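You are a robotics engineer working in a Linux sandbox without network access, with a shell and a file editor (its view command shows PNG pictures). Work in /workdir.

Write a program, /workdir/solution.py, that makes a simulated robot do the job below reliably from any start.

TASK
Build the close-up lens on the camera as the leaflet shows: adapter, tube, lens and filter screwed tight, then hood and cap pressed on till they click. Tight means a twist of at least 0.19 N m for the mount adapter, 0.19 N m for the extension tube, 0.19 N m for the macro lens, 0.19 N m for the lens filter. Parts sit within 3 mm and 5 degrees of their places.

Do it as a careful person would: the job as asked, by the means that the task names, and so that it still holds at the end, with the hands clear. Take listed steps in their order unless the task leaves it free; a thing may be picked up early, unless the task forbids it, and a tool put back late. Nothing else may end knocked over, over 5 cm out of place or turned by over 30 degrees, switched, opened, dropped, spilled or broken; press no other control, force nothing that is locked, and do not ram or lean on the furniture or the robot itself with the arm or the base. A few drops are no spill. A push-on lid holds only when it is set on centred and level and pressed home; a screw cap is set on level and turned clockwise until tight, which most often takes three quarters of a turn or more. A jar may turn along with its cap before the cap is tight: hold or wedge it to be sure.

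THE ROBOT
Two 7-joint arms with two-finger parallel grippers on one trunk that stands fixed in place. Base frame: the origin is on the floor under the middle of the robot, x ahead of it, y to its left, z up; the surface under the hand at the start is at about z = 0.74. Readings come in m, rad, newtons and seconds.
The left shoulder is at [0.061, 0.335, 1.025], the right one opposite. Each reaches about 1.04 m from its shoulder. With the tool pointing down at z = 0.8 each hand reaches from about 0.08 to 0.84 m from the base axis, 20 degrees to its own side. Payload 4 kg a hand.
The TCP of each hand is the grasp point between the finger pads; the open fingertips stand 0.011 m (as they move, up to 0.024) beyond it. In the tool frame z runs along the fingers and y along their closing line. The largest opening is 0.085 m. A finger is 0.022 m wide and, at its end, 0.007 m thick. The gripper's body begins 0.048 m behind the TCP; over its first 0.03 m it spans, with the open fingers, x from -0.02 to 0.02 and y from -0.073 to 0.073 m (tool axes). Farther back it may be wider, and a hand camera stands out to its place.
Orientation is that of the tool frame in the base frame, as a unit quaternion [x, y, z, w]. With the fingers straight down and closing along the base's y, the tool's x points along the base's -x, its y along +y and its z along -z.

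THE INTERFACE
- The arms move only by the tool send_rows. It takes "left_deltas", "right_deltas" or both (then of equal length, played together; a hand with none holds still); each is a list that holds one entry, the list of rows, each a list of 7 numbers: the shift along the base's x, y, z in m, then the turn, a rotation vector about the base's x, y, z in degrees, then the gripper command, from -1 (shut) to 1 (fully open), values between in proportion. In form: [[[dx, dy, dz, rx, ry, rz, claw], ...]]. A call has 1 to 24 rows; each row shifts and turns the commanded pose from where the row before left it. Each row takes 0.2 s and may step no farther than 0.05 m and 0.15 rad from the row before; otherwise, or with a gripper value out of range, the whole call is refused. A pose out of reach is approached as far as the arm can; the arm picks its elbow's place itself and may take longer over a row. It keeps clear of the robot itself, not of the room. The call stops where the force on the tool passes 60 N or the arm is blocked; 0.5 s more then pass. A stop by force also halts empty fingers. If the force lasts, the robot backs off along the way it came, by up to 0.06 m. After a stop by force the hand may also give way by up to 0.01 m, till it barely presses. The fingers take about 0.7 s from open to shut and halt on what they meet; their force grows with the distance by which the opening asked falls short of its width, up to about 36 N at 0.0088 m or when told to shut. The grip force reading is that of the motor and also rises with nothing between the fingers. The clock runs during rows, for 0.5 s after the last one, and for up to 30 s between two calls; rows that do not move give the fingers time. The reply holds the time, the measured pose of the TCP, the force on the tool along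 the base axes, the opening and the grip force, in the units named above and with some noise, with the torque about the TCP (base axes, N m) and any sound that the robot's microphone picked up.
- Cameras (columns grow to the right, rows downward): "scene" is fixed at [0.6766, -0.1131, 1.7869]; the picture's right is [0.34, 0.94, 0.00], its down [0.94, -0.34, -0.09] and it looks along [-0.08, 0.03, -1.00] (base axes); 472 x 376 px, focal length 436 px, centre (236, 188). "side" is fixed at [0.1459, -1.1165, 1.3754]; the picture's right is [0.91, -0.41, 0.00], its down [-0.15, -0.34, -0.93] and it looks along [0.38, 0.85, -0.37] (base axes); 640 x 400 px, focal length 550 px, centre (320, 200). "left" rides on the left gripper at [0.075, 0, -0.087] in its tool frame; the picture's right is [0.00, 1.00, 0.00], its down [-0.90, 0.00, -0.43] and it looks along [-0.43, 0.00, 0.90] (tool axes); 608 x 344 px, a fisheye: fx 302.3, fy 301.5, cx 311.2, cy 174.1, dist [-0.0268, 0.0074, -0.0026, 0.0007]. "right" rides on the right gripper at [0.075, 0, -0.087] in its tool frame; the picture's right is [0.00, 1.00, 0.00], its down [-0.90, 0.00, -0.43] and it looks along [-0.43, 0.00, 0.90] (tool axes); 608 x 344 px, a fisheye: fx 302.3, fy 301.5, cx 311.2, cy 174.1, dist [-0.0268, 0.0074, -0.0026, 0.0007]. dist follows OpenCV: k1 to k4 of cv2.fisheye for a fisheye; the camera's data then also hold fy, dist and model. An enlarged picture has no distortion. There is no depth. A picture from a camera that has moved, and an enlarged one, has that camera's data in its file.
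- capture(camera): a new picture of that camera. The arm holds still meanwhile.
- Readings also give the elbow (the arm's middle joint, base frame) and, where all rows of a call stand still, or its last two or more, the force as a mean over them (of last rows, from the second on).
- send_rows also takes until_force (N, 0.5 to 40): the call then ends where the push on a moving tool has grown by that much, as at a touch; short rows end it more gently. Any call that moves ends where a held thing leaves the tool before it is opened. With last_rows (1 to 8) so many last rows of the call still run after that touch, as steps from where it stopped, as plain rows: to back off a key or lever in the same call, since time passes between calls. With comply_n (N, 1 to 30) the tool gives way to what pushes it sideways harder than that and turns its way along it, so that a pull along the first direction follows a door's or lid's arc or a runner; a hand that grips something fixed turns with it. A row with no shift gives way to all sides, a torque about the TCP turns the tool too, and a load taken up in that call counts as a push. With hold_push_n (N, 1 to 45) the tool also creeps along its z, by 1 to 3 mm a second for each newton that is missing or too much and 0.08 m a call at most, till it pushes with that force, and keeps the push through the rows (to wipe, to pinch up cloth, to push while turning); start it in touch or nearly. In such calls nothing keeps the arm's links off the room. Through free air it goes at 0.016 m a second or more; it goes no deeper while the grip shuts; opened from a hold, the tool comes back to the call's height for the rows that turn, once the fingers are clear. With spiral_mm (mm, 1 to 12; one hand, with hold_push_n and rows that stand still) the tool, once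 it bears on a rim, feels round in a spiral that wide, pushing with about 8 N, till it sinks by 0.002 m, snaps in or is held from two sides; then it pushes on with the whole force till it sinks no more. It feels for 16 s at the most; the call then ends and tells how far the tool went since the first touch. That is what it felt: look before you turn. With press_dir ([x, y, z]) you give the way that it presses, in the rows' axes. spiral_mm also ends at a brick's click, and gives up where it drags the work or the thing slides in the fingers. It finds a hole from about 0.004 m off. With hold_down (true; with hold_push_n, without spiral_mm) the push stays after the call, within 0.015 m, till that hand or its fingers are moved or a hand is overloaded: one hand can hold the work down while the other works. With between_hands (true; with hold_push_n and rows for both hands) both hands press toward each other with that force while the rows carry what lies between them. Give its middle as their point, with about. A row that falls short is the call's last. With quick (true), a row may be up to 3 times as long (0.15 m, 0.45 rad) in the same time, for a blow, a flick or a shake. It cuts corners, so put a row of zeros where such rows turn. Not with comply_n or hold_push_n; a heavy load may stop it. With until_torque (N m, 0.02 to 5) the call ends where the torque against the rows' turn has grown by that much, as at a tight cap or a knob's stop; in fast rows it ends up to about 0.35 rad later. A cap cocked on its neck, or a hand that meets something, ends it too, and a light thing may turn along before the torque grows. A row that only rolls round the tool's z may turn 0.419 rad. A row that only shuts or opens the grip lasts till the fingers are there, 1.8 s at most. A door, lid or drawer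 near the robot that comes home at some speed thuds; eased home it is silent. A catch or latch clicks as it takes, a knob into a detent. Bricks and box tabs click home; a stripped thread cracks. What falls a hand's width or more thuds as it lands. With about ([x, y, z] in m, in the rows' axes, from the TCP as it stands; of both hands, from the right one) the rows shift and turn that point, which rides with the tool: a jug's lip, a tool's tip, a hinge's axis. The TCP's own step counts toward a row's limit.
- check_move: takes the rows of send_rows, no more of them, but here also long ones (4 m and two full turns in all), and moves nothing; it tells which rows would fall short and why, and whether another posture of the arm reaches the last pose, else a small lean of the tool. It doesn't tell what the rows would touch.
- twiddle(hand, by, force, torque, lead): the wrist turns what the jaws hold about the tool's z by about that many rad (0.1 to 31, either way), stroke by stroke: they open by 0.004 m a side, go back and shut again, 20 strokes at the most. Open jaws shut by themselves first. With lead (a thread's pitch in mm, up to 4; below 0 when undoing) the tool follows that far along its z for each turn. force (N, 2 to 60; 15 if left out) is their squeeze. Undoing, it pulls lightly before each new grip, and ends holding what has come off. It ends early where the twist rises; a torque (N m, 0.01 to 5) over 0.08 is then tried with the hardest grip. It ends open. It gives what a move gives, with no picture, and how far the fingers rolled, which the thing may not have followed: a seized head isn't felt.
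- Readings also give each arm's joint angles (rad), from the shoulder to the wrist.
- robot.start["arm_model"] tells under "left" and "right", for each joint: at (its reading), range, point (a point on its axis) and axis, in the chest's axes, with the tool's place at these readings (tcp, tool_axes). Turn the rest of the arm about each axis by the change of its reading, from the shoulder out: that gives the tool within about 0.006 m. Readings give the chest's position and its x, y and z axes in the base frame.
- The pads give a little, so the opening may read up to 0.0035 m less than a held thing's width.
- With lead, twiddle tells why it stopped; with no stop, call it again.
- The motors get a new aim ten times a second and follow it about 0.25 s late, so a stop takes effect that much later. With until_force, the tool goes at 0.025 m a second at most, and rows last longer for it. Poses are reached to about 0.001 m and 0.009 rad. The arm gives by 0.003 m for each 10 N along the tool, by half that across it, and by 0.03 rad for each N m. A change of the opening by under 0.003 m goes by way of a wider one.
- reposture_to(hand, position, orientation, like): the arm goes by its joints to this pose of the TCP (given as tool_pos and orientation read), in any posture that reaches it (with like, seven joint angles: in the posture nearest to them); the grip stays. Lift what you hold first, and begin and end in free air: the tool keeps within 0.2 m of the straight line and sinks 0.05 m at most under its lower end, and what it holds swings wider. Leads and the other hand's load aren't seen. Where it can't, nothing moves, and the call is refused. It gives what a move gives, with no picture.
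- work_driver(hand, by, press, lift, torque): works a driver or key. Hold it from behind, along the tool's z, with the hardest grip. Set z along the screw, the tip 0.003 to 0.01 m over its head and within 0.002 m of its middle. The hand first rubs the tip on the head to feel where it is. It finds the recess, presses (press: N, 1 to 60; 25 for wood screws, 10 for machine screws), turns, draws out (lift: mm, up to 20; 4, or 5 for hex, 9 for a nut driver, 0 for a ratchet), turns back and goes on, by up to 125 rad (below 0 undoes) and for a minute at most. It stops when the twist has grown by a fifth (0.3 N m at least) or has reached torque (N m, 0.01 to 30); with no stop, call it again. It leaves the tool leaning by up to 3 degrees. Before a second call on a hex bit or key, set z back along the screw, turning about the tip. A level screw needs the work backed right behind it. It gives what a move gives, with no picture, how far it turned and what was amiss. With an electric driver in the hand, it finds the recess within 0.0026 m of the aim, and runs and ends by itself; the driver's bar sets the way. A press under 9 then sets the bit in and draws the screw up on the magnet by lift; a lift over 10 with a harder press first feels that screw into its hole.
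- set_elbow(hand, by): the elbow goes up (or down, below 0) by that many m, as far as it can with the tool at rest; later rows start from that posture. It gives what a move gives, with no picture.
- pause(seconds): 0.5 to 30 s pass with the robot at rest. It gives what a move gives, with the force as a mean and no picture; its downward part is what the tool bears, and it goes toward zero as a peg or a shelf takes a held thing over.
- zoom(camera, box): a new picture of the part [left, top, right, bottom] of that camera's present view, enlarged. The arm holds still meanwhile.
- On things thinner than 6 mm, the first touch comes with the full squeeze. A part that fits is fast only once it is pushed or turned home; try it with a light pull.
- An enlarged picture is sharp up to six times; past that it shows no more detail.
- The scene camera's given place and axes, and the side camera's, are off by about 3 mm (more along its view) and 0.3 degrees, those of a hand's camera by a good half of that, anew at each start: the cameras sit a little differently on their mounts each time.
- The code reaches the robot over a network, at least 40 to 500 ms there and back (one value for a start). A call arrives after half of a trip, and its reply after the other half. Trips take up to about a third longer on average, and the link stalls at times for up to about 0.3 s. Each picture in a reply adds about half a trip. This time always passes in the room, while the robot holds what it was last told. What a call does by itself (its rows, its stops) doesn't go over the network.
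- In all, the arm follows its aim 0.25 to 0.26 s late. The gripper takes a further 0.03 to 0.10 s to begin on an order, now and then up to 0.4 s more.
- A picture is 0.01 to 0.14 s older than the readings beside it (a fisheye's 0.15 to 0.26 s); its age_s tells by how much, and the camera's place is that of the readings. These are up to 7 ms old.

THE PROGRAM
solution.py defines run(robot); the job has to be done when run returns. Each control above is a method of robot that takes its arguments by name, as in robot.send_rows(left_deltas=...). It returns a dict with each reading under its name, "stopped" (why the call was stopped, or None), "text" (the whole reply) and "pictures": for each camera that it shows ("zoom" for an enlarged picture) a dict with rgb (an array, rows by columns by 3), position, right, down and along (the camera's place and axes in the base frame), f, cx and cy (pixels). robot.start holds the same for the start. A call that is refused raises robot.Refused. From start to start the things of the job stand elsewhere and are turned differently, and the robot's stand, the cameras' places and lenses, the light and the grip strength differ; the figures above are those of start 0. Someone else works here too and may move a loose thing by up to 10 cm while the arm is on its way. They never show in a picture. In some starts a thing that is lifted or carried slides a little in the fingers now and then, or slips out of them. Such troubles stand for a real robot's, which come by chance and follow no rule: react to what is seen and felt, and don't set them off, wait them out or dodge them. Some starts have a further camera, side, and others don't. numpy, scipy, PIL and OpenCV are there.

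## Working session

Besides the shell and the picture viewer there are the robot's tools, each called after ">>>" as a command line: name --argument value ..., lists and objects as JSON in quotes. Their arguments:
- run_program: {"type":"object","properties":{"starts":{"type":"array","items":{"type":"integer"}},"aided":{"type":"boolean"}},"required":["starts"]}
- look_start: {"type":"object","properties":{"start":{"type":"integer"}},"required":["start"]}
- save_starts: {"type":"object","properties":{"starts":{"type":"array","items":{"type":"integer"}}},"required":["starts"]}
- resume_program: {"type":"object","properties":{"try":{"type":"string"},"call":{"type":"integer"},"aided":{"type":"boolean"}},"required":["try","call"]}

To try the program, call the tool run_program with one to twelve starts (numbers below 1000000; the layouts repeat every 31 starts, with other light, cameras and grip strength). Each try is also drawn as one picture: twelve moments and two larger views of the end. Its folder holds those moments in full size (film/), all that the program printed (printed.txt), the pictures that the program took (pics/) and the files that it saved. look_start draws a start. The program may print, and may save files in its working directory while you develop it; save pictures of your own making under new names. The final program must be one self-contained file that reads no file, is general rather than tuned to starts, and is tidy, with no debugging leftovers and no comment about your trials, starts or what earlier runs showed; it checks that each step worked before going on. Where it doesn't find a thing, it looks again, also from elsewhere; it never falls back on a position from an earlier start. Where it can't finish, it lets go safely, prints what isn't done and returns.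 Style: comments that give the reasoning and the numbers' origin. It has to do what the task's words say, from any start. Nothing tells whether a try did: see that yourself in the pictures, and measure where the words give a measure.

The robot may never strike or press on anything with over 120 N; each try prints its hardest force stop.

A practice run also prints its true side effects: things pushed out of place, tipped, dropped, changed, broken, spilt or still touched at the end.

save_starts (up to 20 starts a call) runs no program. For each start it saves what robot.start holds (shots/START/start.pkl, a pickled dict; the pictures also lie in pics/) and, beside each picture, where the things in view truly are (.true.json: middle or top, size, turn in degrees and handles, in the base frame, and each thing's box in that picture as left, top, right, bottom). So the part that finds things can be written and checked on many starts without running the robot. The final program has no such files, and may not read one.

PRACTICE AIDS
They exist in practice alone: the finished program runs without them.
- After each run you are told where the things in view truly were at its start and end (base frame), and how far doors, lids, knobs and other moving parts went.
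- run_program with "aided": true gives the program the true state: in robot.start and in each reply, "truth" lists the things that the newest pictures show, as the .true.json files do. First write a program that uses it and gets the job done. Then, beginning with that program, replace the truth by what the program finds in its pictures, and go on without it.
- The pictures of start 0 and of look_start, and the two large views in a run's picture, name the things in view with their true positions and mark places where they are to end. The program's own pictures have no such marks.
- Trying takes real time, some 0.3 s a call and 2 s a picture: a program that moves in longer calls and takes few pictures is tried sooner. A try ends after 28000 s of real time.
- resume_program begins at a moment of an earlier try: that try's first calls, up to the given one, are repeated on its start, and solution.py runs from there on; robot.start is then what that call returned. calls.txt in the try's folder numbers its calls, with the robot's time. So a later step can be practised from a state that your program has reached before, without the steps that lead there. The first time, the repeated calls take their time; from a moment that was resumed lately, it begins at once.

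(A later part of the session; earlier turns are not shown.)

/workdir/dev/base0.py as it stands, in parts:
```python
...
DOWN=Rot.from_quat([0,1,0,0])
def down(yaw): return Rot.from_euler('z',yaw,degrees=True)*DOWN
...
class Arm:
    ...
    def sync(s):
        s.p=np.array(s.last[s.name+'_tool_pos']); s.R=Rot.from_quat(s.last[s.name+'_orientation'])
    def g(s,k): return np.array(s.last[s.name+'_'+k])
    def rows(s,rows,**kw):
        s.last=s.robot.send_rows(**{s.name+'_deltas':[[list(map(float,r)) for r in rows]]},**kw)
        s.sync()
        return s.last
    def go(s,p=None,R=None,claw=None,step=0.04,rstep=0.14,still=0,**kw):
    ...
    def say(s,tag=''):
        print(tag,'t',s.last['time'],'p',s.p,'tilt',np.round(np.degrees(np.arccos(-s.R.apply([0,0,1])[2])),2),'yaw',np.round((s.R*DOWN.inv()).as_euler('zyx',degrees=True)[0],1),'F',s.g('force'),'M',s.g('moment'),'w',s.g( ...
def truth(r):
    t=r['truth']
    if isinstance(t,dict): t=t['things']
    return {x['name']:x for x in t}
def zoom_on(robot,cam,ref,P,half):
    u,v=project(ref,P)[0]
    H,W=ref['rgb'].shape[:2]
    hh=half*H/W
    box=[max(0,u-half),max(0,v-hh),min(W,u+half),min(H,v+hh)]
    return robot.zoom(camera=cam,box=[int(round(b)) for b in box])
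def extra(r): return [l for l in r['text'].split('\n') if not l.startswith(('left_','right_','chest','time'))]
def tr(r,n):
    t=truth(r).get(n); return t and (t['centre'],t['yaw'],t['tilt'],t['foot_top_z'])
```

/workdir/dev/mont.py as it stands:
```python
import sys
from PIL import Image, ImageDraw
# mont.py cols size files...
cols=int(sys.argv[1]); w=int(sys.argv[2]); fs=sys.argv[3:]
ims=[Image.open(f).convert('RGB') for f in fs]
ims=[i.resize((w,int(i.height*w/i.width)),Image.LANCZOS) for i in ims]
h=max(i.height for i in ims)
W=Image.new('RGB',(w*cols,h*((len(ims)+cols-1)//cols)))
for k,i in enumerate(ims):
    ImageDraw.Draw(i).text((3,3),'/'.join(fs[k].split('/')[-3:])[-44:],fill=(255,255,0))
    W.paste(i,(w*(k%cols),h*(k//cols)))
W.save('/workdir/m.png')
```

```bash
cd /workdir
cat dev/base0.py > solution.py; cat >> solution.py <<'E'
SH={'left':np.array([.06,.33,1.0247]),'right':np.array([.06,-.33,1.0247])}
def pick(A,c,tipz,R):
    z=R.apply([0,0,1]); p=np.array([c[0],c[1],tipz])-0.020*z
    A.go([A.p[0],A.p[1],max(A.p[2],0.88)]) if A.p[2]<0.87 else None
    A.go([p[0]-0.05*z[0],p[1]-0.05*z[1],0.88],R,claw=1); A.go(p-0.01*z,R,step=0.025); A.go(p,R,step=0.01)
    A.rows([[0,0,0,0,0,0,-1]]); A.claw=-1; A.say('shut')
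    A.go([A.p[0]-0.03*z[0],A.p[1]-0.03*z[1],0.87])
    return p
def lean_to(A,c,deg):
    d=c[:2]-SH[A.name][:2]; yaw=np.degrees(np.arctan2(d[1],d[0]))
    return Rot.from_euler('z',yaw,degrees=True)*Rot.from_euler('y',-deg,degrees=True)*DOWN
def put(A,xy,p0):
    z=A.R.apply([0,0,1]); p=np.array([xy[0]-0.02*z[0],xy[1]-0.02*z[1],p0[2]])
    A.go([p[0],p[1],0.87]); A.go(p+[0,0,0.005]); A.rows([[0,0,-0.002,0,0,0,-1]]*5,until_force=3); A.say('put')
    A.rows([[0,0,0,0,0,0,0.9]]); A.claw=1; A.go(A.p-0.1*z)
def see(robot,A,n):
    for cam in (A.name,'scene','side'):
        r=robot.capture(camera=cam)
        if n in truth(r): return truth(r)[n]
NAMES=['mount adapter','extension tube','macro lens','lens filter','lens hood','hood cap']
def profiles(robot,T,L,R):
    Rl=Rot.from_euler('x',-64.5,degrees=True)*down(-90)
    cam=np.array([0.45,-0.12+0.25,0.945]); pl=cam-Rl.apply([0.075,0,-0.087])
    L.go([0.45,0.3,1.05],down(30))
    L.last=robot.reposture_to(hand='left',position=list(pl+[0,0.25,0.05]),orientation=list(Rl.as_quat())); L.sync()
    for n in NAMES[1:]:
        c=np.array(T[n]['centre']); lean={'extension tube':20,'lens hood':12,'hood cap':12}.get(n,0)
        Rg=lean_to(R,c,lean) if lean else DOWN
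        if n=='extension tube': Rg=Rot.from_euler('z',70,degrees=True)*Rot.from_euler('y',-25,degrees=True)*DOWN
        if n=='extension tube': 
            Rg=Rot.from_euler('z',40,degrees=True)*Rot.from_euler('y',-20,degrees=True)*DOWN
        tipz=0.759 if n!='macro lens' else 0.785
        p0=pick(R,c,tipz,Rg)
        yaw=np.degrees(np.arctan2(*Rg.apply([0,1,0])[[1,0]]))-90
        Rs=Rot.from_euler('z',-90-yaw,degrees=True)*Rg
        q=np.array([0.45,-0.12,0.945+tipz-c[2]])-0.02*Rs.apply([0,0,1])
        R.go(q,Rs); L.go(pl,Rl,still=2); R.say(n)
        r=robot.capture(camera='left'); ref=r['pictures']['left']; print(tr(r,n))
        zoom_on(robot,'left',ref,np.array([0.45,-0.12,0.945]),52)
        L.go(pl+[0,0.25,0.05])
        R.go([0.55,-0.12,0.9],Rg); put(R,c[:2],p0)
def run(robot):
    T=truth(robot.start)
    L=Arm(robot,'left'); R=Arm(robot,'right')
    mode={0.4514:'rows',0.5395:'prof'}.get(L.p[0],'twiddle'); print(mode)
    if mode=='prof': return profiles(robot,T,L,R)
    stage=np.array([0.56,-0.17])
    L.go([0.35,0.4,1.05])
    top=0.796; m=np.array([0.647,-0.069])
    for n in NAMES:
        t=T[n]; c=np.array(t['centre']); h=t['size'][2]
        if n=='extension tube':
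            R.go([0.4,-0.4,1.0]); p0=pick(L,c,0.76,down(-90) if 0 else down(60)); L.go([0.53,0.0,0.9]); put(L,stage,p0); L.go([0.35,0.4,1.05]); R.go([0.53,-0.17,0.92],DOWN); c=np.array(see(robot,R,n)['centre'])
        if n in('lens hood','hood cap'):
            R.go([0.6,-0.2,1.0],DOWN); R.go([0.72,-0.18,0.95],lean_to(R,c,12))
            p0=pick(R,c,0.759,lean_to(R,c,12)); R.go([0.72,-0.2,0.87]); put(R,stage,p0); R.go([0.53,-0.17,0.92],DOWN); c=np.array(see(robot,R,n)['centre'])
        tip={'macro lens':0.035,'extension tube':0.012,'lens hood':0.011}.get(n,0.006)
        p0=pick(R,c,0.751+tip,down(30))
        zc=max(0.87,top+0.02+tip+0.015)
        R.go([R.p[0],R.p[1],zc])
        r=robot.capture(camera='right'); TT=truth(r); off=np.array(TT[n]['centre'][:2])-R.p[:2]; print(n,'off',off,tr(r,n))
        if n!=NAMES[0]: m=np.array(mprev[:2])
        R.go([*m,zc],down(30)); R.go([*m,top+0.02+tip+0.003],down(30),step=0.01); R.say('over')
        r=R.rows([[0,0,-0.002,0,0,0,-1]]*8,until_force=4); R.say('touch'); print('   ',extra(r)[1:],tr(r,n))
        if n in NAMES[:4]:
            if mode=='twiddle':
                for k in range(2):
                    r=R.last=robot.twiddle(hand='right',by=20,force=15,torque=0.27,lead=1); R.sync(); R.say('tw'); print('   ',extra(r),tr(r,n))
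                    if 'twist' in r['text'] or 'tight' in r['text']: break
            else:
                done=False
                for s in range(6):
                    for i in range(3):
                        r=R.rows([[0,0,0,0,0,-12,-1]]*9,hold_push_n=4,until_torque=0.2); R.say('turn'); print('    ',extra(r)[1:],tr(r,n))
                        if r['stopped']: done=True; break
                    if done: break
                    R.rows([[0,0,0,0,0,0,0.62]]); R.rows([[0,0,0,0,0,324/14,0.62]]*14); R.rows([[0,0,0,0,0,0,-1]])
                for i in range(10):
                    r=R.rows([[0,0,0,0,0,-1.5,-1]]+[[0,0,0,0,0,0,-1]]*2); R.say('step'); print('    ',extra(r)[1:],tr(r,n)[1],tr(r,'studio camera'))
                    if abs(R.g('moment')[2])>0.4: break
        else:
            for f in (8,14,20,28,36):
                r=R.rows([[0,0,0,0,0,0,-1]]*4,hold_push_n=f); R.say('press%d'%f); print('    ',extra(r)[1:],tr(r,n))
                if 'click' in r['text']: break
        R.rows([[0,0,0,0,0,0,0.9]]); R.claw=1
        R.go(R.p+[0,0,min(0.045,h+0.005)])
        if R.g('joint angles')[6]<1: R.rows([[0,0,0,0,0,np.degrees(2.3-R.g('joint angles')[6])/14,1]]*14)
        r=robot.capture(camera='right'); t=truth(r)[n]; top=t['foot_top_z'][1]; mprev=t['centre']; print('RESULT',n,tr(r,n))
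        zoom_on(robot,'right',r['pictures']['right'],np.array([*mprev[:2],top]),100)
        R.go([0.56,-0.15,max(R.p[2],0.9)],DOWN)
E
```

```text
(no output)
```

>>> run_program --starts '[0,31,62]' --aided true

```text
start 0: the program ran to its end; ended at 501 s after 249 calls; force stops 3, the hardest at 71 N; side effects: macro hood is still touched; picture: runs/009_start0/film.png
truly, at the start (base frame, m): mount adapter middle [0.541, -0.14, 0.76], turned 50.0 degrees; extension tube middle [0.654, 0.175, 0.767], turned 81.0 degrees; macro lens middle [0.669, -0.253, 0.782], turned -80.0 degrees; lens filter middle [0.573, 0.04, 0.757], turned 89.0 degrees; lens hood middle [0.758, -0.077, 0.766], turned 85.0 degrees; hood cap middle [0.75, -0.16, 0.758], turned 86.0 degrees; studio camera middle [0.659, -0.058, 0.775], turned -90.0 degrees; lens parts board middle [0.65, -0.07, 0.761], turned -90.0 degrees
truly, at the end (base frame, m): mount adapter middle [0.621, -0.196, 0.811], turned -129.0 degrees; extension tube middle [0.691, -0.164, 0.776], turned 119.0 degrees; macro lens middle [0.671, -0.239, 0.782], turned 53.0 degrees; lens filter middle [0.671, -0.239, 0.82], turned 14.0 degrees; lens hood middle [0.558, -0.152, 0.891], turned 79.0 degrees; hood cap middle [0.759, -0.148, 0.758], turned 82.0 degrees; studio camera middle [0.604, -0.187, 0.785], turned 28.0 degrees; lens parts board middle [0.65, -0.07, 0.761], turned -90.0 degrees; close-up lens leaflet middle [0.914, -0.191, 0.873], turned -91.0 degrees; yellow t-shirt middle [0.635, 0.51, 0.774]
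 yaw 30.1 F [-2.6  1.  29.4] M [0.   0.13 0.  ] w 0.053 gf 34.4 j7 3.04 stop None
     ['stops so far: 3, the hardest at 71 N'] ([0.706, -0.27, 0.841], 109.0, 179, [0.825, 0.857])
RESULT lens hood ([0.707, -0.27, 0.842], 109.0, 180, [0.826, 0.857])
shut t 452.6 p [ 0.7456 -0.1589  0.7822] tilt 12.07 yaw 14.2 F [-1.8 -0.2  6.7] M [0.14 0.   0.06] w 0.0546 gf 35.8 j7 2.578 stop None
put t 461.8 p [ 0.5571 -0.1708  0.7766] tilt 11.9 yaw 14.0 F [ 0.5 -0.7  0. ] M [0.01 0.   0.05] w 0.0 gf 26.1 j7 2.0 stop stopped in row 5 (right hand): the force on the tool changed by as much as was asked; the commanded pose now lies on the row's line, as far along as the tool got
shut t 473.7 p [ 0.7388 -0.1517  0.8464] tilt 0.47 yaw 27.5 F [ 1.1  0.4 -0.5] M [-0.02 -0.01  0.01] w 0.0001 gf 28.9 j7 3.061 stop None
hood cap off [0.0211 0.0045] ([0.759, -0.148, 0.758], 82.0, 0, [0.751, 0.765])
over t 480.3 p [ 0.7057 -0.2731  0.8895] tilt 0.26 yaw 29.4 F [ 0.6 -0.2  0.8] M [ 0.05 -0.02 -0.01] w 0.0001 gf 29.2 j7 3.054 stop None
touch t 482.7 p [ 0.7057 -0.2729  0.8744] tilt 0.26 yaw 29.4 F [ 0.5  0.3 -0.5] M [ 0.04 -0.02  0.02] w 0.0001 gf 29.1 j7 3.042 stop None
    ['stops so far: 3, the hardest at 71 N'] ([0.759, -0.148, 0.758], 82.0, 0, [0.751, 0.765])
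press8 t 484.2 p [ 0.7058 -0.2737  0.861 ] tilt 0.26 yaw 29.4 F [-0.3  0.2 -0.6] M [-0.01  0.02  0.01] w 0.0001 gf 29.1 j7 3.033 stop None
     ['stops so far: 3, the hardest at 71 N'] ([0.759, -0.148, 0.758], 82.0, 0, [0.751, 0.765])
press14 t 485.8 p [ 0.7058 -0.273   0.8435] tilt 0.36 yaw 29.5 F [-1.5 -0.7  9.4] M [-0.03  0.07  0.  ] w 0.0001 gf 26.2 j7 3.021 stop None
     ['stops so far: 3, the hardest at 71 N'] ([0.759, -0.148, 0.758], 82.0, 0, [0.751, 0.765])
press20 t 487.3 p [ 0.7059 -0.2729  0.8433] tilt 0.58 yaw 29.5 F [-5.  -1.9 19.2] M [-0.08  0.16  0.  ] w 0.0001 gf 26.2 j7 3.021 stop None
     ['stops so far: 3, the hardest at 71 N'] ([0.759, -0.148, 0.758], 82.0, 0, [0.751, 0.765])
press28 t 488.9 p [ 0.7062 -0.2728  0.8432] tilt 0.58 yaw 29.5 F [-7.  -1.6 28.4] M [-0.09  0.3  -0.02] w 0.0001 gf 26.1 j7 3.021 stop None
     ['stops so far: 3, the hardest at 71 N'] ([0.759, -0.148, 0.758], 82.0, 0, [0.751, 0.765])
press36 t 490.4 p [ 0.7064 -0.2725  0.8431] tilt 0.81 yaw 29.5 F [-9.5 -0.7 35.5] M [-0.13  0.36 -0.03] w 0.0001 gf 26.0 j7 3.021 stop None
     ['stops so far: 3, the hardest at 71 N'] ([0.759, -0.148, 0.758], 82.0, 0, [0.751, 0.765])
RESULT hood cap ([0.759, -0.148, 0.758], 82.0, 0, [0.751, 0.765])

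start 31: the program ran to its end; ended at 155 s after 82 calls; force stops 0; side effects: none; picture: runs/009_start31/film.png
truly, at the start (base frame, m): mount adapter middle [0.541, -0.14, 0.76], turned 50.0 degrees; extension tube middle [0.654, 0.175, 0.767], turned 81.0 degrees; macro lens middle [0.669, -0.253, 0.782], turned -80.0 degrees; lens filter middle [0.573, 0.04, 0.757], turned 89.0 degrees; lens hood middle [0.758, -0.077, 0.766], turned 85.0 degrees; hood cap middle [0.75, -0.16, 0.758], turned 86.0 degrees; studio camera middle [0.659, -0.058, 0.775], turned -90.0 degrees; lens parts board middle [0.65, -0.07, 0.761], turned -90.0 degrees
truly, at the end (base frame, m): mount adapter middle [0.541, -0.14, 0.76], turned 50.0 degrees; extension tube middle [0.654, 0.175, 0.767], turned 74.0 degrees; macro lens middle [0.67, -0.253, 0.782], turned -79.0 degrees; lens filter middle [0.618, 0.094, 0.757], turned 92.0 degrees; lens hood middle [0.756, -0.076, 0.766], turned 80.0 degrees; hood cap middle [0.752, -0.16, 0.758], turned 86.0 degrees; studio camera middle [0.659, -0.058, 0.775], turned -90.0 degrees; lens parts board middle [0.65, -0.07, 0.761], turned -90.0 degrees; close-up lens leaflet middle [0.914, -0.191, 0.873], turned -91.0 degrees; yellow t-shirt middle [0.635, 0.51, 0.774]
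row's line, as far along as the tool got
shut t 50.3 p [ 0.6686 -0.2529  0.8048] tilt 0.16 yaw 0.0 F [ 0.7  0.4 -0.3] M [-0.03  0.   -0.02] w 0.0531 gf 27.4 j7 2.508 stop None
macro lens t 54.5 p [ 0.4502 -0.1224  0.9685] tilt 0.36 yaw -90.0 F [-0.9  0.2 -2.6] M [ 0.03 -0.03 -0.02] w 0.0527 gf 27.3 j7 0.709 stop None
([0.451, -0.123, 0.941], -169.0, 0, [0.909, 0.972])
put t 66.6 p [ 0.669  -0.2534  0.8098] tilt 0.11 yaw -0.1 F [-0.2 -0.2 -1.9] M [ 0.02  0.01 -0.02] w 0.0527 gf 27.0 j7 2.492 stop stopped in row 3 (right hand): the force on the tool changed by as much as was asked; the commanded pose now lies on the row's line, as far along as the tool got
shut t 75.8 p [0.5719 0.0388 0.7785] tilt 0.26 yaw -0.2 F [ 0.3 -1.  -0.3] M [-0.01  0.02 -0.02] w 0.0 gf 22.5 j7 2.037 stop None
lens filter t 80.4 p [ 0.45   -0.1202  0.9668] tilt 0.47 yaw -90.2 F [ 0.4 -0.1  0.4] M [ 0.02 -0.01  0.01] w 0.0 gf 22.8 j7 0.695 stop None
([0.618, 0.094, 0.757], 92.0, 0, [0.751, 0.764])
put t 93.3 p [0.572  0.0396 0.7751] tilt 0.26 yaw 0.1 F [0.  0.2 1.4] M [ 0.02  0.01 -0.02] w 0.0 gf 18.1 j7 2.025 stop stopped in row 5 (right hand): the force on the tool changed by as much as was asked; the commanded pose now lies on the row's line, as far along as the tool got
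shut t 104.2 p [ 0.7546 -0.0773  0.7784] tilt 12.07 yaw 20.1 F [0.  0.4 0.4] M [0. 0. 0.] w 0.0539 gf 27.6 j7 2.735 stop None
lens hood t 109.7 p [ 0.4503 -0.1161  0.9591] tilt 11.94 yaw -90.2 F [ 0.7  0.4 -1.3] M [0.01 0.01 0.03] w 0.0534 gf 27.3 j7 0.634 stop None
([0.451, -0.119, 0.947], -30.0, 0, [0.931, 0.963])
put t 123.2 p [ 0.7528 -0.0777  0.7786] tilt 12.22 yaw 20.3 F [-0.3 -0.2  1.6] M [ 0.02  0.01 -0.06] w 0.0534 gf 27.2 j7 2.749 stop stopped in row 5 (right hand): the force on the tool changed by as much as was asked; the commanded pose now lies on the row's line, as far along as the tool got
shut t 132.0 p [ 0.7455 -0.1611  0.7796] tilt 11.91 yaw 14.0 F [ 0.5 -0.2 -0.4] M [ 0.   -0.02 -0.03] w 0.0556 gf 28.0 j7 2.672 stop None
hood cap t 137.2 p [ 0.4514 -0.1176  0.9668] tilt 12.09 yaw -90.1 F [0.3 0.4 0.1] M [ 0.05 -0.02 -0.01] w 0.0556 gf 27.5 j7 0.672 stop None
([0.451, -0.122, 0.945], -18.0, 1, [0.938, 0.953])
put t 151.4 p [ 0.7472 -0.161   0.7797] tilt 11.89 yaw 13.9 F [-0.3  0.3  0.1] M [-0.01  0.02 -0.01] w 0.0556 gf 27.7 j7 2.686 stop stopped in row 5 (right hand): the force on the tool changed by as much as was asked; the commanded pose now lies on the row's line, as far along as the tool got

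start 62: the program ran to its end; ended at 575 s after 158 calls; force stops 0; side effects: studio camera tipped; picture: runs/009_start62/film.png
truly, at the start (base frame, m): mount adapter middle [0.541, -0.14, 0.76], turned 50.0 degrees; extension tube middle [0.654, 0.175, 0.767], turned 81.0 degrees; macro lens middle [0.669, -0.253, 0.782], turned -80.0 degrees; lens filter middle [0.573, 0.04, 0.757], turned 89.0 degrees; lens hood middle [0.758, -0.077, 0.766], turned 85.0 degrees; hood cap middle [0.75, -0.16, 0.758], turned 86.0 degrees; studio camera middle [0.659, -0.058, 0.775], turned -90.0 degrees; lens parts board middle [0.65, -0.07, 0.761], turned -90.0 degrees
truly, at the end (base frame, m): mount adapter middle [0.602, -0.07, 0.789], turned 96.0 degrees; extension tube middle [0.581, -0.07, 0.786], turned 90.0 degrees; macro lens middle [0.539, -0.068, 0.78], turned -93.0 degrees; lens filter middle [0.622, -0.164, 0.763], turned -128.0 degrees; lens hood middle [0.722, -0.123, 0.771], turned -40.0 degrees; hood cap middle [0.782, -0.146, 0.753], turned 83.0 degrees; studio camera middle [0.625, -0.061, 0.806], turned -91.0 degrees; lens parts board middle [0.643, -0.071, 0.761], turned -90.0 degrees; close-up lens leaflet middle [0.914, -0.191, 0.873], turned -91.0 degrees; yellow t-shirt middle [0.635, 0.51, 0.774]
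6 34.4] M [ 0.01  0.2  -0.03] w 0.053 gf 43.7 j7 2.869 stop None
     [] ([0.659, -0.083, 0.911], 84.0, 1, [0.895, 0.927])
RESULT lens hood ([0.73, -0.1, 0.771], -150.0, 13, [0.748, 0.794])
shut t 539.9 p [ 0.7506 -0.1627  0.7943] tilt 13.06 yaw 14.1 F [-0.1 -2.6 18.2] M [0.51 0.17 0.04] w 0.0 gf 36.3 j7 2.646 stop None
put t 546.5 p [ 0.5567 -0.171   0.7765] tilt 12.14 yaw 14.0 F [-0.8 -1.   1.2] M [-0.01  0.    0.  ] w 0.0 gf 34.9 j7 2.075 stop stopped in row 5 (right hand): the force on the tool changed by as much as was asked; the commanded pose now lies on the row's line, as far along as the tool got
shut t 556.5 p [ 0.7397 -0.1388  0.8522] tilt 0.7 yaw 26.2 F [0.4 0.5 0. ] M [0.04 0.03 0.04] w 0.0 gf 33.9 j7 3.053 stop None
hood cap off [0.0288 0.0055] ([0.768, -0.135, 0.758], 80.0, 0, [0.751, 0.765])
over t 560.8 p [ 0.7294 -0.0992  0.8229] tilt 0.32 yaw 30.4 F [ 0.  -0.6  1.4] M [ 0.03  0.03 -0.01] w 0.0 gf 33.3 j7 3.061 stop None
touch t 562.4 p [ 0.7295 -0.0987  0.8202] tilt 0.16 yaw 30.3 F [ 0.1 -0.8  0.8] M [-0.01 -0.01 -0.02] w 0.0 gf 33.4 j7 3.061 stop stopped in row 5 (right hand): the force on the tool changed by as much as was asked; the commanded pose now lies on the row's line, as far along as the tool got
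    ["stopped in row 5 (right hand): the force on the tool changed by as much as was asked; the commanded pose now lies on the row's line, as far along as the tool got"] ([0.768, -0.135, 0.758], 80.0, 0, [0.751, 0.765])
press8 t 563.7 p [ 0.7293 -0.098   0.8192] tilt 0.46 yaw 30.4 F [2.6 1.8 6. ] M [0.12 0.02 0.  ] w 0.0 gf 33.6 j7 3.053 stop None
     [] ([0.768, -0.135, 0.758], 80.0, 0, [0.751, 0.765])
press14 t 565.1 p [ 0.7297 -0.0966  0.8182] tilt 0.58 yaw 30.5 F [ 2.9  3.2 12.8] M [ 0.12  0.11 -0.06] w 0.0 gf 33.8 j7 3.053 stop None
     [] ([0.768, -0.135, 0.758], 80.0, 0, [0.751, 0.765])
press20 t 566.5 p [ 0.7307 -0.0938  0.8161] tilt 1.02 yaw 30.5 F [ 2.8  5.6 16.9] M [ 0.21  0.15 -0.11] w 0.0 gf 33.8 j7 3.049 stop None
     [] ([0.768, -0.135, 0.758], 80.0, 0, [0.751, 0.765])
press28 t 567.9 p [ 0.7287 -0.0993  0.7915] tilt 0.32 yaw 30.4 F [-2.4 -1.3 10. ] M [0.02 0.12 0.  ] w 0.0 gf 34.5 j7 3.033 stop None
     [] ([0.769, -0.135, 0.758], 79.0, 0, [0.751, 0.765])
press36 t 569.2 p [ 0.7292 -0.0995  0.7912] tilt 0.51 yaw 30.4 F [-10.3  -4.4  33.4] M [-0.09  0.38  0.  ] w 0.0 gf 35.3 j7 3.035 stop None
     [] ([0.769, -0.135, 0.758], 79.0, 0, [0.751, 0.765])
RESULT hood cap ([0.784, -0.145, 0.754], 80.0, 18, [0.737, 0.771])
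```

```bash
cd /workdir; ls -ld --time-style=full-iso runs/*; for d in $(ls -d runs/* | tail -3); do ls -l --time-style=full-iso $d/printed.txt $d/solution.py; done
```

```text
drwxr-xr-x 3 agent agent 4096 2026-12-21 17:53:21.415936980 +0000 runs/003_start9
drwxr-xr-x 4 agent agent 4096 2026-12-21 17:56:37.127943725 +0000 runs/004_start0
drwxr-xr-x 4 agent agent 4096 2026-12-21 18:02:18.483955490 +0000 runs/005_start0
drwxr-xr-x 4 agent agent 4096 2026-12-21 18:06:12.719963562 +0000 runs/006_start0
drwxr-xr-x 3 agent agent 4096 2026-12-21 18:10:22.779972181 +0000 runs/007_start0
drwxr-xr-x 3 agent agent 4096 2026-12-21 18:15:17.287982331 +0000 runs/008_start0
drwxr-xr-x 4 agent agent 4096 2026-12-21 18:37:31.996028330 +0000 runs/009_start0
drwxr-xr-x 4 agent agent 4096 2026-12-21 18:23:10.547998641 +0000 runs/009_start31
drwxr-xr-x 4 agent agent 4096 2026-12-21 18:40:25.292034303 +0000 runs/009_start62
-rw-r--r-- 1 agent agent 25697 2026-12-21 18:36:44.488026693 +0000 runs/009_start0/printed.txt
-rw-r--r-- 1 agent agent  8102 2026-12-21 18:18:15.301796904 +0000 runs/009_start0/solution.py
-rw-r--r-- 1 agent agent 3083 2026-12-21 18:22:41.732516436 +0000 runs/009_start31/printed.txt
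-rw-r--r-- 1 agent agent 8102 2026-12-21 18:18:15.131105924 +0000 runs/009_start31/solution.py
-rw-r--r-- 1 agent agent 10664 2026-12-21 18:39:52.136033160 +0000 runs/009_start62/printed.txt
-rw-r--r-- 1 agent agent  8102 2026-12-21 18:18:15.536502718 +0000 runs/009_start62/solution.py
```

```bash
cd /workdir; f(){ sed 's/; the commanded[^"'"'"']*//; s/stopped in row/row/g; s/(right hand): the//g; s/force on the tool changed by as much as was asked/FORCE/g; s/torque grew by the amount asked/TORQUE/g; s/stop None//; s/ gf [0-9.]*//; s/right joints allow a turn about the tool.s z of//' $1 | tr -s ' '; }; f runs/009_start62/printed.txt | head -44 | cut -c1-420
```

```text
twiddle
shut t 10.3 p [ 0.5413 -0.1396 0.7781] tilt 0.26 yaw 30.0 F [ 0.9 -0.9 0.2] M [-0.02 -0.03 0.01] w 0.0561 j7 2.529 
mount adapter off [0.0004 0.0001] ([0.542, -0.14, 0.853], 50.0, 0, [0.844, 0.863])
over t 15.5 p [ 0.6473 -0.07 0.8253] tilt 0.36 yaw 30.0 F [-0.1 0.2 -0.8] M [ 0.02 -0.04 -0.04] w 0.0561 j7 2.798 
touch t 17.0 p [ 0.6472 -0.0696 0.8211] tilt 0.26 yaw 30.0 F [-1. -0.3 0.3] M [-0.07 -0.08 -0.02] w 0.0561 j7 2.8 stop row 5 FORCE's line, as far along as the tool got
 ["row 5 FORCE's line, as far along as the tool got"] ([0.647, -0.07, 0.804], 49.0, 0, [0.794, 0.813])
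tw t 82.2 p [ 0.6457 -0.071 0.8204] tilt 0.36 yaw 79.4 F [0.4 0. 0.8] M [ 0.02 -0.03 0.02] w 0.07 j7 -1.986 
 ['fingers rolled: 17.977', 'strokes: 6'] ([0.646, -0.07, 0.801], 99.0, 0, [0.791, 0.81])
tw t 95.9 p [ 0.6463 -0.0705 0.8215] tilt 0.69 yaw 96.4 F [ 0.3 -0.4 0.2] M [ 0.03 -0.04 0.02] w 0.0697 j7 -1.717 stop the twist at the wrist rose to the torque asked for
 ['fingers rolled: 0.541', 'strokes: 2', 'stopped: the twist at the wrist rose to the torque asked for'] ([0.645, -0.07, 0.801], 54.0, 0, [0.791, 0.81])
RESULT mount adapter ([0.645, -0.07, 0.801], 54.0, 0, [0.791, 0.81])
shut t 113.3 p [0.6541 0.1747 0.7804] tilt 0.26 yaw 59.6 F [-0.4 0. 0.2] M [-0.01 0.03 0. ] w 0.0501 j7 1.501 
put t 120.9 p [ 0.5613 -0.17 0.7804] tilt 0.26 yaw 59.6 F [ 0.5 0.1 -0.6] M [ 0.01 0.03 -0.02] w 0.0501 j7 1.18 stop row 5 (left hand): the FORCE's line, as far along as the tool got
shut t 137.1 p [ 0.5612 -0.1705 0.7841] tilt 0.11 yaw 30.3 F [ 0.1 -0.3 0.1] M [-0.01 -0.02 -0.01] w 0.0493 j7 2.578 
extension tube off [ 0.0001 -0.0001] ([0.561, -0.171, 0.852], 81.0, 0, [0.836, 0.869])
over t 141.8 p [ 0.6453 -0.0701 0.8448] tilt 0.34 yaw 29.8 F [-0.6 0.5 0.3] M [0. 0.03 0.02] w 0.0495 j7 2.772 
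touch t 143.3 p [ 0.6451 -0.0699 0.8415] tilt 0.16 yaw 29.7 F [-0.4 -0.4 -0.6] M [-0.08 -0.09 -0.02] w 0.0495 j7 2.768 stop row 5 FORCE's line, as far along as the tool got
 ["row 5 FORCE's line, as far along as the tool got"] ([0.645, -0.07, 0.825], 83.0, 0, [0.808, 0.841])
tw t 209.7 p [ 0.6459 -0.0692 0.8396] tilt 0.69 yaw 80.2 F [0.7 0.3 0.6] M [ 0.02 -0.02 -0.01] w 0.0733 j7 -2.002 
 ['fingers rolled: 17.977', 'strokes: 6'] ([0.646, -0.07, 0.822], 135.0, 0, [0.805, 0.838])
tw t 223.8 p [ 0.6458 -0.0685 0.8398] tilt 0.69 yaw 94.9 F [ 0.1 0.3 -0.7] M [0.03 0. 0.01] w 0.0726 j7 -1.77 stop the twist at the wrist rose to the torque asked for
 ['fingers rolled: 0.541', 'strokes: 2', 'stopped: the twist at the wrist rose to the torque asked for'] ([0.646, -0.07, 0.822], 89.0, 0, [0.805, 0.838])
RESULT extension tube ([0.646, -0.07, 0.822], 89.0, 0, [0.805, 0.838])
shut t 237.6 p [ 0.6698 -0.2537 0.8066] tilt 0.16 yaw 29.9 F [-0.6 0.6 2.7] M [0.02 0.02 0.01] w 0.0539 j7 2.897 
macro lens off [-0.0006 0.0002] ([0.669, -0.253, 0.884], -81.0, 0, [0.852, 0.915])
over t 242.1 p [ 0.6464 -0.0709 0.8958] tilt 0.41 yaw 29.8 F [ 0.9 0.3 -1.6] M [ 0.04 -0.01 0.01] w 0.0539 j7 2.752 
touch t 243.6 p [ 0.6456 -0.071 0.892 ] tilt 0.26 yaw 29.8 F [-0.1 1.5 -2.3] M [-0.1 -0.04 -0.02] w 0.0539 j7 2.749 stop row 5 FORCE's line, as far along as the tool got
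 ["row 5 FORCE's line, as far along as the tool got"] ([0.646, -0.071, 0.868], -80.0, 0, [0.836, 0.9])
tw t 308.7 p [ 0.6457 -0.0707 0.8887] tilt 0.92 yaw 79.9 F [ 0. -0.6 0.1] M [0.02 0. 0.02] w 0.0679 j7 -2.037 
 ['fingers rolled: 17.977', 'strokes: 6'] ([0.646, -0.071, 0.865], -30.0, 0, [0.833, 0.896])
tw t 322.5 p [ 0.6454 -0.0698 0.8887] tilt 1.04 yaw 95.4 F [ 0. 0.7 -0.4] M [-0.02 0.01 0.01] w 0.0678 j7 -1.791 stop the twist at the wrist rose to the torque asked for
 ['fingers rolled: 0.541', 'strokes: 2', 'stopped: the twist at the wrist rose to the torque asked for'] ([0.646, -0.07, 0.865], -75.0, 0, [0.833, 0.896])
RESULT macro lens ([0.646, -0.07, 0.865], -75.0, 0, [0.833, 0.896])
shut t 338.4 p [0.5723 0.0397 0.7769] tilt 0.23 yaw 30.1 F [-0.2 0.4 -0.2] M [0. 0.03 0.01] w 0.0126 j7 2.538 
lens filter off [-0.0033 -0.0013] ([0.569, 0.038, 0.936], 26.0, 91, [0.9, 0.972])
over t 343.3 p [ 0.647 -0.0697 0.9257] tilt 0.0 yaw 30.1 F [-0.3 -0.3 -0.3] M [ 0.02 -0.01 0. ] w 0.0126 j7 2.868 
touch t 345.4 p [ 0.6469 -0.0692 0.9159] tilt 0.11 yaw 30.1 F [-0.5 0.4 0.3] M [ 0. -0.02 0.05] w 0.0126 j7 2.859 stop row 8 FORCE's line, as far along as the tool got
 ["row 8 FORCE's line, as far along as the tool got"] ([0.643, -0.071, 0.916], 27.0, 91, [0.88, 0.952])
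tw t 408.2 p [ 0.6463 -0.0703 0.9162] tilt 0.41 yaw 79.4 F [-0.3 0. -0.1] M [-0.02 -0.01 -0.02] w 0.0197 j7 -2.04 
 ['fingers rolled: 17.977', 'strokes: 6'] ([0.647, -0.075, 0.916], 90.0, 84, [0.879, 0.952])
tw t 478.9 p [ 0.6475 -0.0703 0.9172] tilt 0.49 yaw 29.0 F [ 0.4 -1.4 -0.2] M [ 0.03 -0.01 0.03] w 0.0197 j7 -2.855 
 ['fingers rolled: 16.581', 'strokes: 6'] ([0.653, -0.07, 0.916], 35.0, 85, [0.879, 0.952])
RESULT lens filter ([0.659, -0.083, 0.903], 86.0, 0, [0.896, 0.909])
shut t 496.8 p [ 0.7556 -0.0818 0.7801] tilt 12.3 yaw 20.9 F [ 0.9 -7.1 0.9] M [0.49 0.14 0.7 ] w 0.054 j7 2.733 
```

```bash
cd /workdir; f(){ sed 's/; the commanded[^"'"'"']*//; s/stopped in row/row/g; s/(right hand): the//g; s/force on the tool changed by as much as was asked/FORCE/g; s/torque grew by the amount asked/TORQUE/g; s/stop None//; s/ gf [0-9.]*//; s/right joints allow a turn about the tool.s z of//' $1 | tr -s ' '; }; f runs/009_start0/printed.txt | head -84 | cut -c1-170 | paste - - | cut -c1-250
```

```text
rows	shut t 10.4 p [ 0.5409 -0.1396 0.7772] tilt 0.0 yaw 29.7 F [-0.5 0.4 0.3] M [ 0. -0.03 -0.01] w 0.056 j7 2.525 
mount adapter off [ 0. -0.0003] ([0.541, -0.14, 0.854], 50.0, 0, [0.844, 0.863])	over t 16.7 p [ 0.647 -0.0698 0.8251] tilt 0.16 yaw 30.1 F [ 0. -0.2 0.5] M [-0.03 -0.01 0. ] w 0.056 j7 2.793 
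touch t 18.5 p [ 0.6468 -0.0699 0.8203] tilt 0.16 yaw 30.1 F [ 0.2 1.1 -0.1] M [ 0.08 0.02 -0.03] w 0.056 j7 2.793 stop row 5 FORCE's line, as far along as the tool got	 ["row 5 FORCE's line, as far along as the tool got"] ([0.647, -0.07, 0.804], 50.
turn t 22.1 p [ 0.6467 -0.0701 0.82 ] tilt 0.16 yaw -77.9 F [-1.4 -1. 5.4] M [0.04 0.05 0.01] w 0.056 j7 1.04 	 [] ([0.647, -0.07, 0.803], -58.0, 0, [0.794, 0.813])
turn t 25.6 p [ 0.6467 -0.0698 0.8195] tilt 0.0 yaw 174.0 F [-2.3 -0.2 4.1] M [-0.05 0.08 0.03] w 0.056 j7 -0.656 	 [] ([0.647, -0.07, 0.803], -166.0, 0, [0.793, 0.812])
turn t 29.2 p [ 0.6469 -0.0697 0.8192] tilt 0.16 yaw 65.9 F [-2.1 -0.3 3.9] M [-0.01 0.07 0.06] w 0.056 j7 -2.323 	 [] ([0.647, -0.07, 0.803], 86.0, 0, [0.793, 0.812])
turn t 42.3 p [ 0.6466 -0.0694 0.817 ] tilt 0.11 yaw -78.2 F [1. 1. 3.2] M [-0.08 0.04 0.01] w 0.0548 j7 0.859 	 [] ([0.647, -0.07, 0.802], -22.0, 0, [0.793, 0.812])
turn t 45.8 p [ 0.6468 -0.07 0.8168] tilt 0.26 yaw 173.7 F [0.9 0. 4. ] M [-0.02 0.05 0.03] w 0.0548 j7 -0.913 	 [] ([0.646, -0.07, 0.802], -130.0, 0, [0.793, 0.812])
turn t 49.4 p [ 0.6462 -0.0701 0.8164] tilt 0.26 yaw 66.0 F [-1.6 -0.7 4.5] M [-0.03 0.01 0. ] w 0.0548 j7 -2.608 	 [] ([0.646, -0.07, 0.802], 122.0, 0, [0.792, 0.811])
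turn t 59.9 p [ 0.6461 -0.0695 0.8159] tilt 0.11 yaw 28.7 F [ 0. -1.2 1.2] M [-0.03 0. -0.02] w 0.0558 j7 2.672 stop row 1 TORQUE	 ['row 1 TORQUE'] ([0.646, -0.07, 0.802], 121.0, 0, [0.792, 0.811])
step t 61.3 p [ 0.6462 -0.0691 0.8159] tilt 0.11 yaw 27.2 F [-0.2 -0.4 -0.1] M [ 0. -0.02 0. ] w 0.0558 j7 2.648 	 [] 119.0 ([0.659, -0.057, 0.775], -90.0, 0, [0.751, 0.8])
step t 62.6 p [ 0.6462 -0.0691 0.8159] tilt 0.11 yaw 25.7 F [ 0.2 1.1 -0.2] M [0.02 0.03 0.03] w 0.0558 j7 2.623 	 [] 118.0 ([0.659, -0.057, 0.775], -90.0, 0, [0.751, 0.8])
step t 64.0 p [ 0.6462 -0.0691 0.8159] tilt 0.11 yaw 24.5 F [-0.3 0. 0.3] M [-0.01 0.01 0.04] w 0.0558 j7 2.602 	 [] 116.0 ([0.659, -0.057, 0.775], -90.0, 0, [0.751, 0.8])
step t 65.4 p [ 0.6461 -0.069 0.8159] tilt 0.11 yaw 23.0 F [-1.2 0.9 0. ] M [-0.02 -0.01 0.08] w 0.0558 j7 2.574 	 [] 115.0 ([0.659, -0.057, 0.775], -90.0, 0, [0.751, 0.8])
step t 66.8 p [ 0.6461 -0.069 0.8159] tilt 0.11 yaw 21.2 F [-0.1 0.5 0.8] M [-0.03 0.02 0.04] w 0.0558 j7 2.541 	 [] 113.0 ([0.659, -0.057, 0.775], -90.0, 0, [0.751, 0.8])
step t 68.1 p [ 0.6461 -0.069 0.8159] tilt 0.11 yaw 20.0 F [-0.2 0.8 -0.3] M [-0.01 0.02 0.06] w 0.0558 j7 2.52 	 [] 112.0 ([0.659, -0.057, 0.775], -90.0, 0, [0.751, 0.8])
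step t 69.4 p [ 0.6461 -0.069 0.8159] tilt 0.11 yaw 18.3 F [-0.6 0.9 0.4] M [ 0. -0.02 0.06] w 0.0558 j7 2.492 	 [] 110.0 ([0.659, -0.057, 0.775], -90.0, 0, [0.751, 0.8])
step t 70.8 p [ 0.6461 -0.069 0.8159] tilt 0.11 yaw 16.8 F [1.1 0.2 0.5] M [0.01 0.02 0.01] w 0.0558 j7 2.466 	 [] 109.0 ([0.659, -0.057, 0.775], -90.0, 0, [0.751, 0.8])
step t 72.2 p [ 0.6461 -0.069 0.8158] tilt 0.11 yaw 15.3 F [ 0. -0.3 -0.1] M [-0.01 0.03 -0.03] w 0.0558 j7 2.442 	 [] 107.0 ([0.659, -0.057, 0.775], -90.0, 0, [0.751, 0.8])
step t 73.5 p [ 0.6461 -0.069 0.8158] tilt 0.11 yaw 13.8 F [ 2.5 -0.2 -0.3] M [0.01 0.01 0.04] w 0.0558 j7 2.414 	 [] 106.0 ([0.659, -0.057, 0.775], -90.0, 0, [0.751, 0.8])
RESULT mount adapter ([0.646, -0.069, 0.802], 106.0, 0, [0.792, 0.811])	shut t 89.7 p [0.6534 0.1749 0.7809] tilt 0.26 yaw 60.3 F [ 1. -0.2 2.9] M [-0.02 0.02 -0.04] w 0.0502 j7 1.485 
put t 98.4 p [ 0.5629 -0.1709 0.7812] tilt 0.11 yaw 60.3 F [ 0.5 0.3 -0.2] M [-0.01 -0.01 -0.01] w 0.0502 j7 1.169 stop row 5 (left hand): the FORCE's line, as far along 	solution.py:35: RuntimeWarning: invalid value encountered in arccos
 print(tag,'t',s.last['time'],'p',s.p,'tilt',np.round(np.degrees(np.arccos(-s.R.apply([0,0,1])[2])),2),'yaw',np.round((s.R*DOWN.inv()).as_euler('zyx',degrees=True)[0],1),	shut t 117.0 p [ 0.5628 -0.1709 0.7834] tilt nan yaw 29.5 F [-0.5 -0.3 0.4] M [
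extension tube off [0.0894 0.0065] ([0.651, -0.164, 0.767], 77.0, 0, [0.751, 0.784])	over t 122.7 p [ 0.6463 -0.0688 0.8448] tilt 0.11 yaw 30.0 F [-0.4 -0.1 0. ] M [ 0.03 0. -0.03] w 0.0002 j7 2.71 
touch t 125.2 p [ 0.6465 -0.0698 0.8284] tilt 0.16 yaw 29.9 F [ 0.3 -0.2 0.5] M [-0.01 0. 0.01] w 0.0002 j7 2.702 	 [] ([0.651, -0.164, 0.767], 77.0, 0, [0.751, 0.784])
turn t 128.7 p [ 0.6466 -0.0695 0.8035] tilt 0.23 yaw -78.1 F [0.5 0.6 0.9] M [-0.05 0.01 -0.02] w 0.0002 j7 0.869 	 [] ([0.651, -0.164, 0.767], 77.0, 0, [0.751, 0.784])
turn t 132.3 p [ 0.6465 -0.0697 0.8028] tilt 0.11 yaw 173.9 F [ 0.4 -1.1 3.6] M [0.02 0.02 0. ] w 0.0002 j7 -0.894 	 [] ([0.651, -0.164, 0.767], 77.0, 0, [0.751, 0.784])
turn t 135.8 p [ 0.6471 -0.0702 0.8029] tilt 0.32 yaw 65.9 F [1.9 0. 4.4] M [-0.01 0. 0. ] w 0.0002 j7 -2.574 	 [] ([0.651, -0.164, 0.767], 77.0, 0, [0.751, 0.784])
turn t 152.8 p [ 0.6468 -0.0686 0.8027] tilt 0.23 yaw 13.4 F [-0.5 -1.2 3. ] M [-0.07 0.01 0.02] w 0.0 j7 2.405 stop row 3 held thing left the tool	 ['row 3 held thing left the tool'] ([0.651, -0.164, 0.767], 77.0, 0, [0.751, 0.784])
step t 154.2 p [ 0.6465 -0.069 0.8027] tilt 0.34 yaw 12.4 F [-0.2 0.7 1.2] M [-0.02 0. -0.02] w 0.0 j7 2.388 	 [] 77.0 ([0.659, -0.057, 0.775], -90.0, 0, [0.751, 0.8])
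step t 155.6 p [ 0.6466 -0.068 0.8029] tilt 0.34 yaw 10.6 F [ 1.1 -0.2 0.8] M [0.01 0.02 0.01] w 0.0 j7 2.356 	 [] 77.0 ([0.659, -0.057, 0.775], -90.0, 0, [0.751, 0.8])
step t 156.9 p [ 0.6466 -0.068 0.8029] tilt 0.34 yaw 9.2 F [ 0. -0.6 0.2] M [ 0.04 0.02 -0.01] w 0.0 j7 2.334 	 [] 77.0 ([0.659, -0.057, 0.775], -90.0, 0, [0.751, 0.8])
step t 158.3 p [ 0.6476 -0.0683 0.8027] tilt 0.34 yaw 7.7 F [-0.2 0.4 -0.1] M [ 0. -0.02 0.01] w 0.0 j7 2.311 	 [] 77.0 ([0.659, -0.057, 0.775], -90.0, 0, [0.751, 0.8])
step t 159.7 p [ 0.6476 -0.0683 0.8028] tilt 0.34 yaw 6.2 F [ 0.1 -0.1 0.9] M [ 0.03 -0.02 -0.02] w 0.0 j7 2.286 	 [] 77.0 ([0.659, -0.057, 0.775], -90.0, 0, [0.751, 0.8])
step t 161.0 p [ 0.6472 -0.069 0.8028] tilt 0.23 yaw 4.9 F [-0.3 0.6 0.6] M [0. 0.02 0. ] w 0.0 j7 2.258 	 [] 77.0 ([0.659, -0.057, 0.775], -90.0, 0, [0.751, 0.8])
step t 162.4 p [ 0.6463 -0.0687 0.8028] tilt 0.23 yaw 3.4 F [-0.6 -0.1 0. ] M [0.03 0.05 0.02] w 0.0 j7 2.229 	 [] 77.0 ([0.659, -0.057, 0.775], -90.0, 0, [0.751, 0.8])
step t 163.7 p [ 0.6463 -0.0686 0.8028] tilt 0.23 yaw 1.5 F [0.1 0.6 0. ] M [0.01 0. 0.03] w 0.0 j7 2.197 	 [] 77.0 ([0.659, -0.057, 0.775], -90.0, 0, [0.751, 0.8])
step t 165.1 p [ 0.6465 -0.0684 0.8028] tilt 0.23 yaw 0.1 F [0. 0.4 0.8] M [ 0.02 0.01 -0.01] w 0.0 j7 2.176 	 [] 77.0 ([0.659, -0.057, 0.775], -90.0, 0, [0.751, 0.8])
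step t 166.4 p [ 0.6465 -0.0683 0.8028] tilt 0.23 yaw -1.4 F [0.7 0.1 0.5] M [-0.02 -0.02 0. ] w 0.0 j7 2.15 	 [] 77.0 ([0.659, -0.057, 0.775], -90.0, 0, [0.751, 0.8])
RESULT extension tube ([0.651, -0.164, 0.767], 77.0, 0, [0.751, 0.784])	shut t 184.2 p [ 0.6729 -0.2517 0.8659] tilt 0.87 yaw 30.4 F [-0.1 1.2 3.5] M [ 0.01 -0.01 0.01] w 0.0002 j7 2.927 
macro lens off [-0.0024 -0.0004] ([0.67, -0.253, 0.782], -80.0, 0, [0.751, 0.814])	over t 189.6 p [ 0.6528 -0.1631 0.8488] tilt 0.16 yaw 29.9 F [-2.7 3.4 9.2] M [-0.03 0.13 -0.02] w 0.0002 j7 2.768 
touch t 191.1 p [ 0.653 -0.1636 0.8491] tilt 0.11 yaw 29.9 F [0.4 2.5 2.4] M [-0.05 0.03 0.02] w 0.0002 j7 2.768 stop row 4 FORCE's line, as far along as the tool got	 ['stops so far: 2, the hardest at 71 N', "row 4 FORCE's line, as far along as the 
```

```bash
cd /workdir
python3 dev/mont.py 3 560 runs/009_start31/pics/*zoom.png runs/005_start0/pics/038_zoom.png; grep -A1 "^extension\|^shut" runs/009_start31/printed.txt | head -4; ls runs/009_start62/film
```

```text
shut t 21.4 p [0.6487 0.1707 0.7775] tilt 20.23 yaw 42.0 F [1.2 0.8 0.6] M [-0.02  0.    0.02] w 0.0499 gf 27.3 j7 2.653 stop None
extension tube t 26.7 p [ 0.451  -0.1124  0.9556] tilt 19.95 yaw -89.9 F [ 0.3  0.2 -0.9] M [-0.02  0.03  0.  ] w 0.0498 gf 26.5 j7 0.524 stop None
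([0.451, -0.119, 0.946], -53.0, 1, [0.929, 0.963])
--
00_0s.png
01_12s.png
02_82s.png
03_102s.png
04_116s.png
05_131s.png
06_210s.png
07_236s.png
08_329s.png
09_479s.png
10_532s.png
11_575s.png
```

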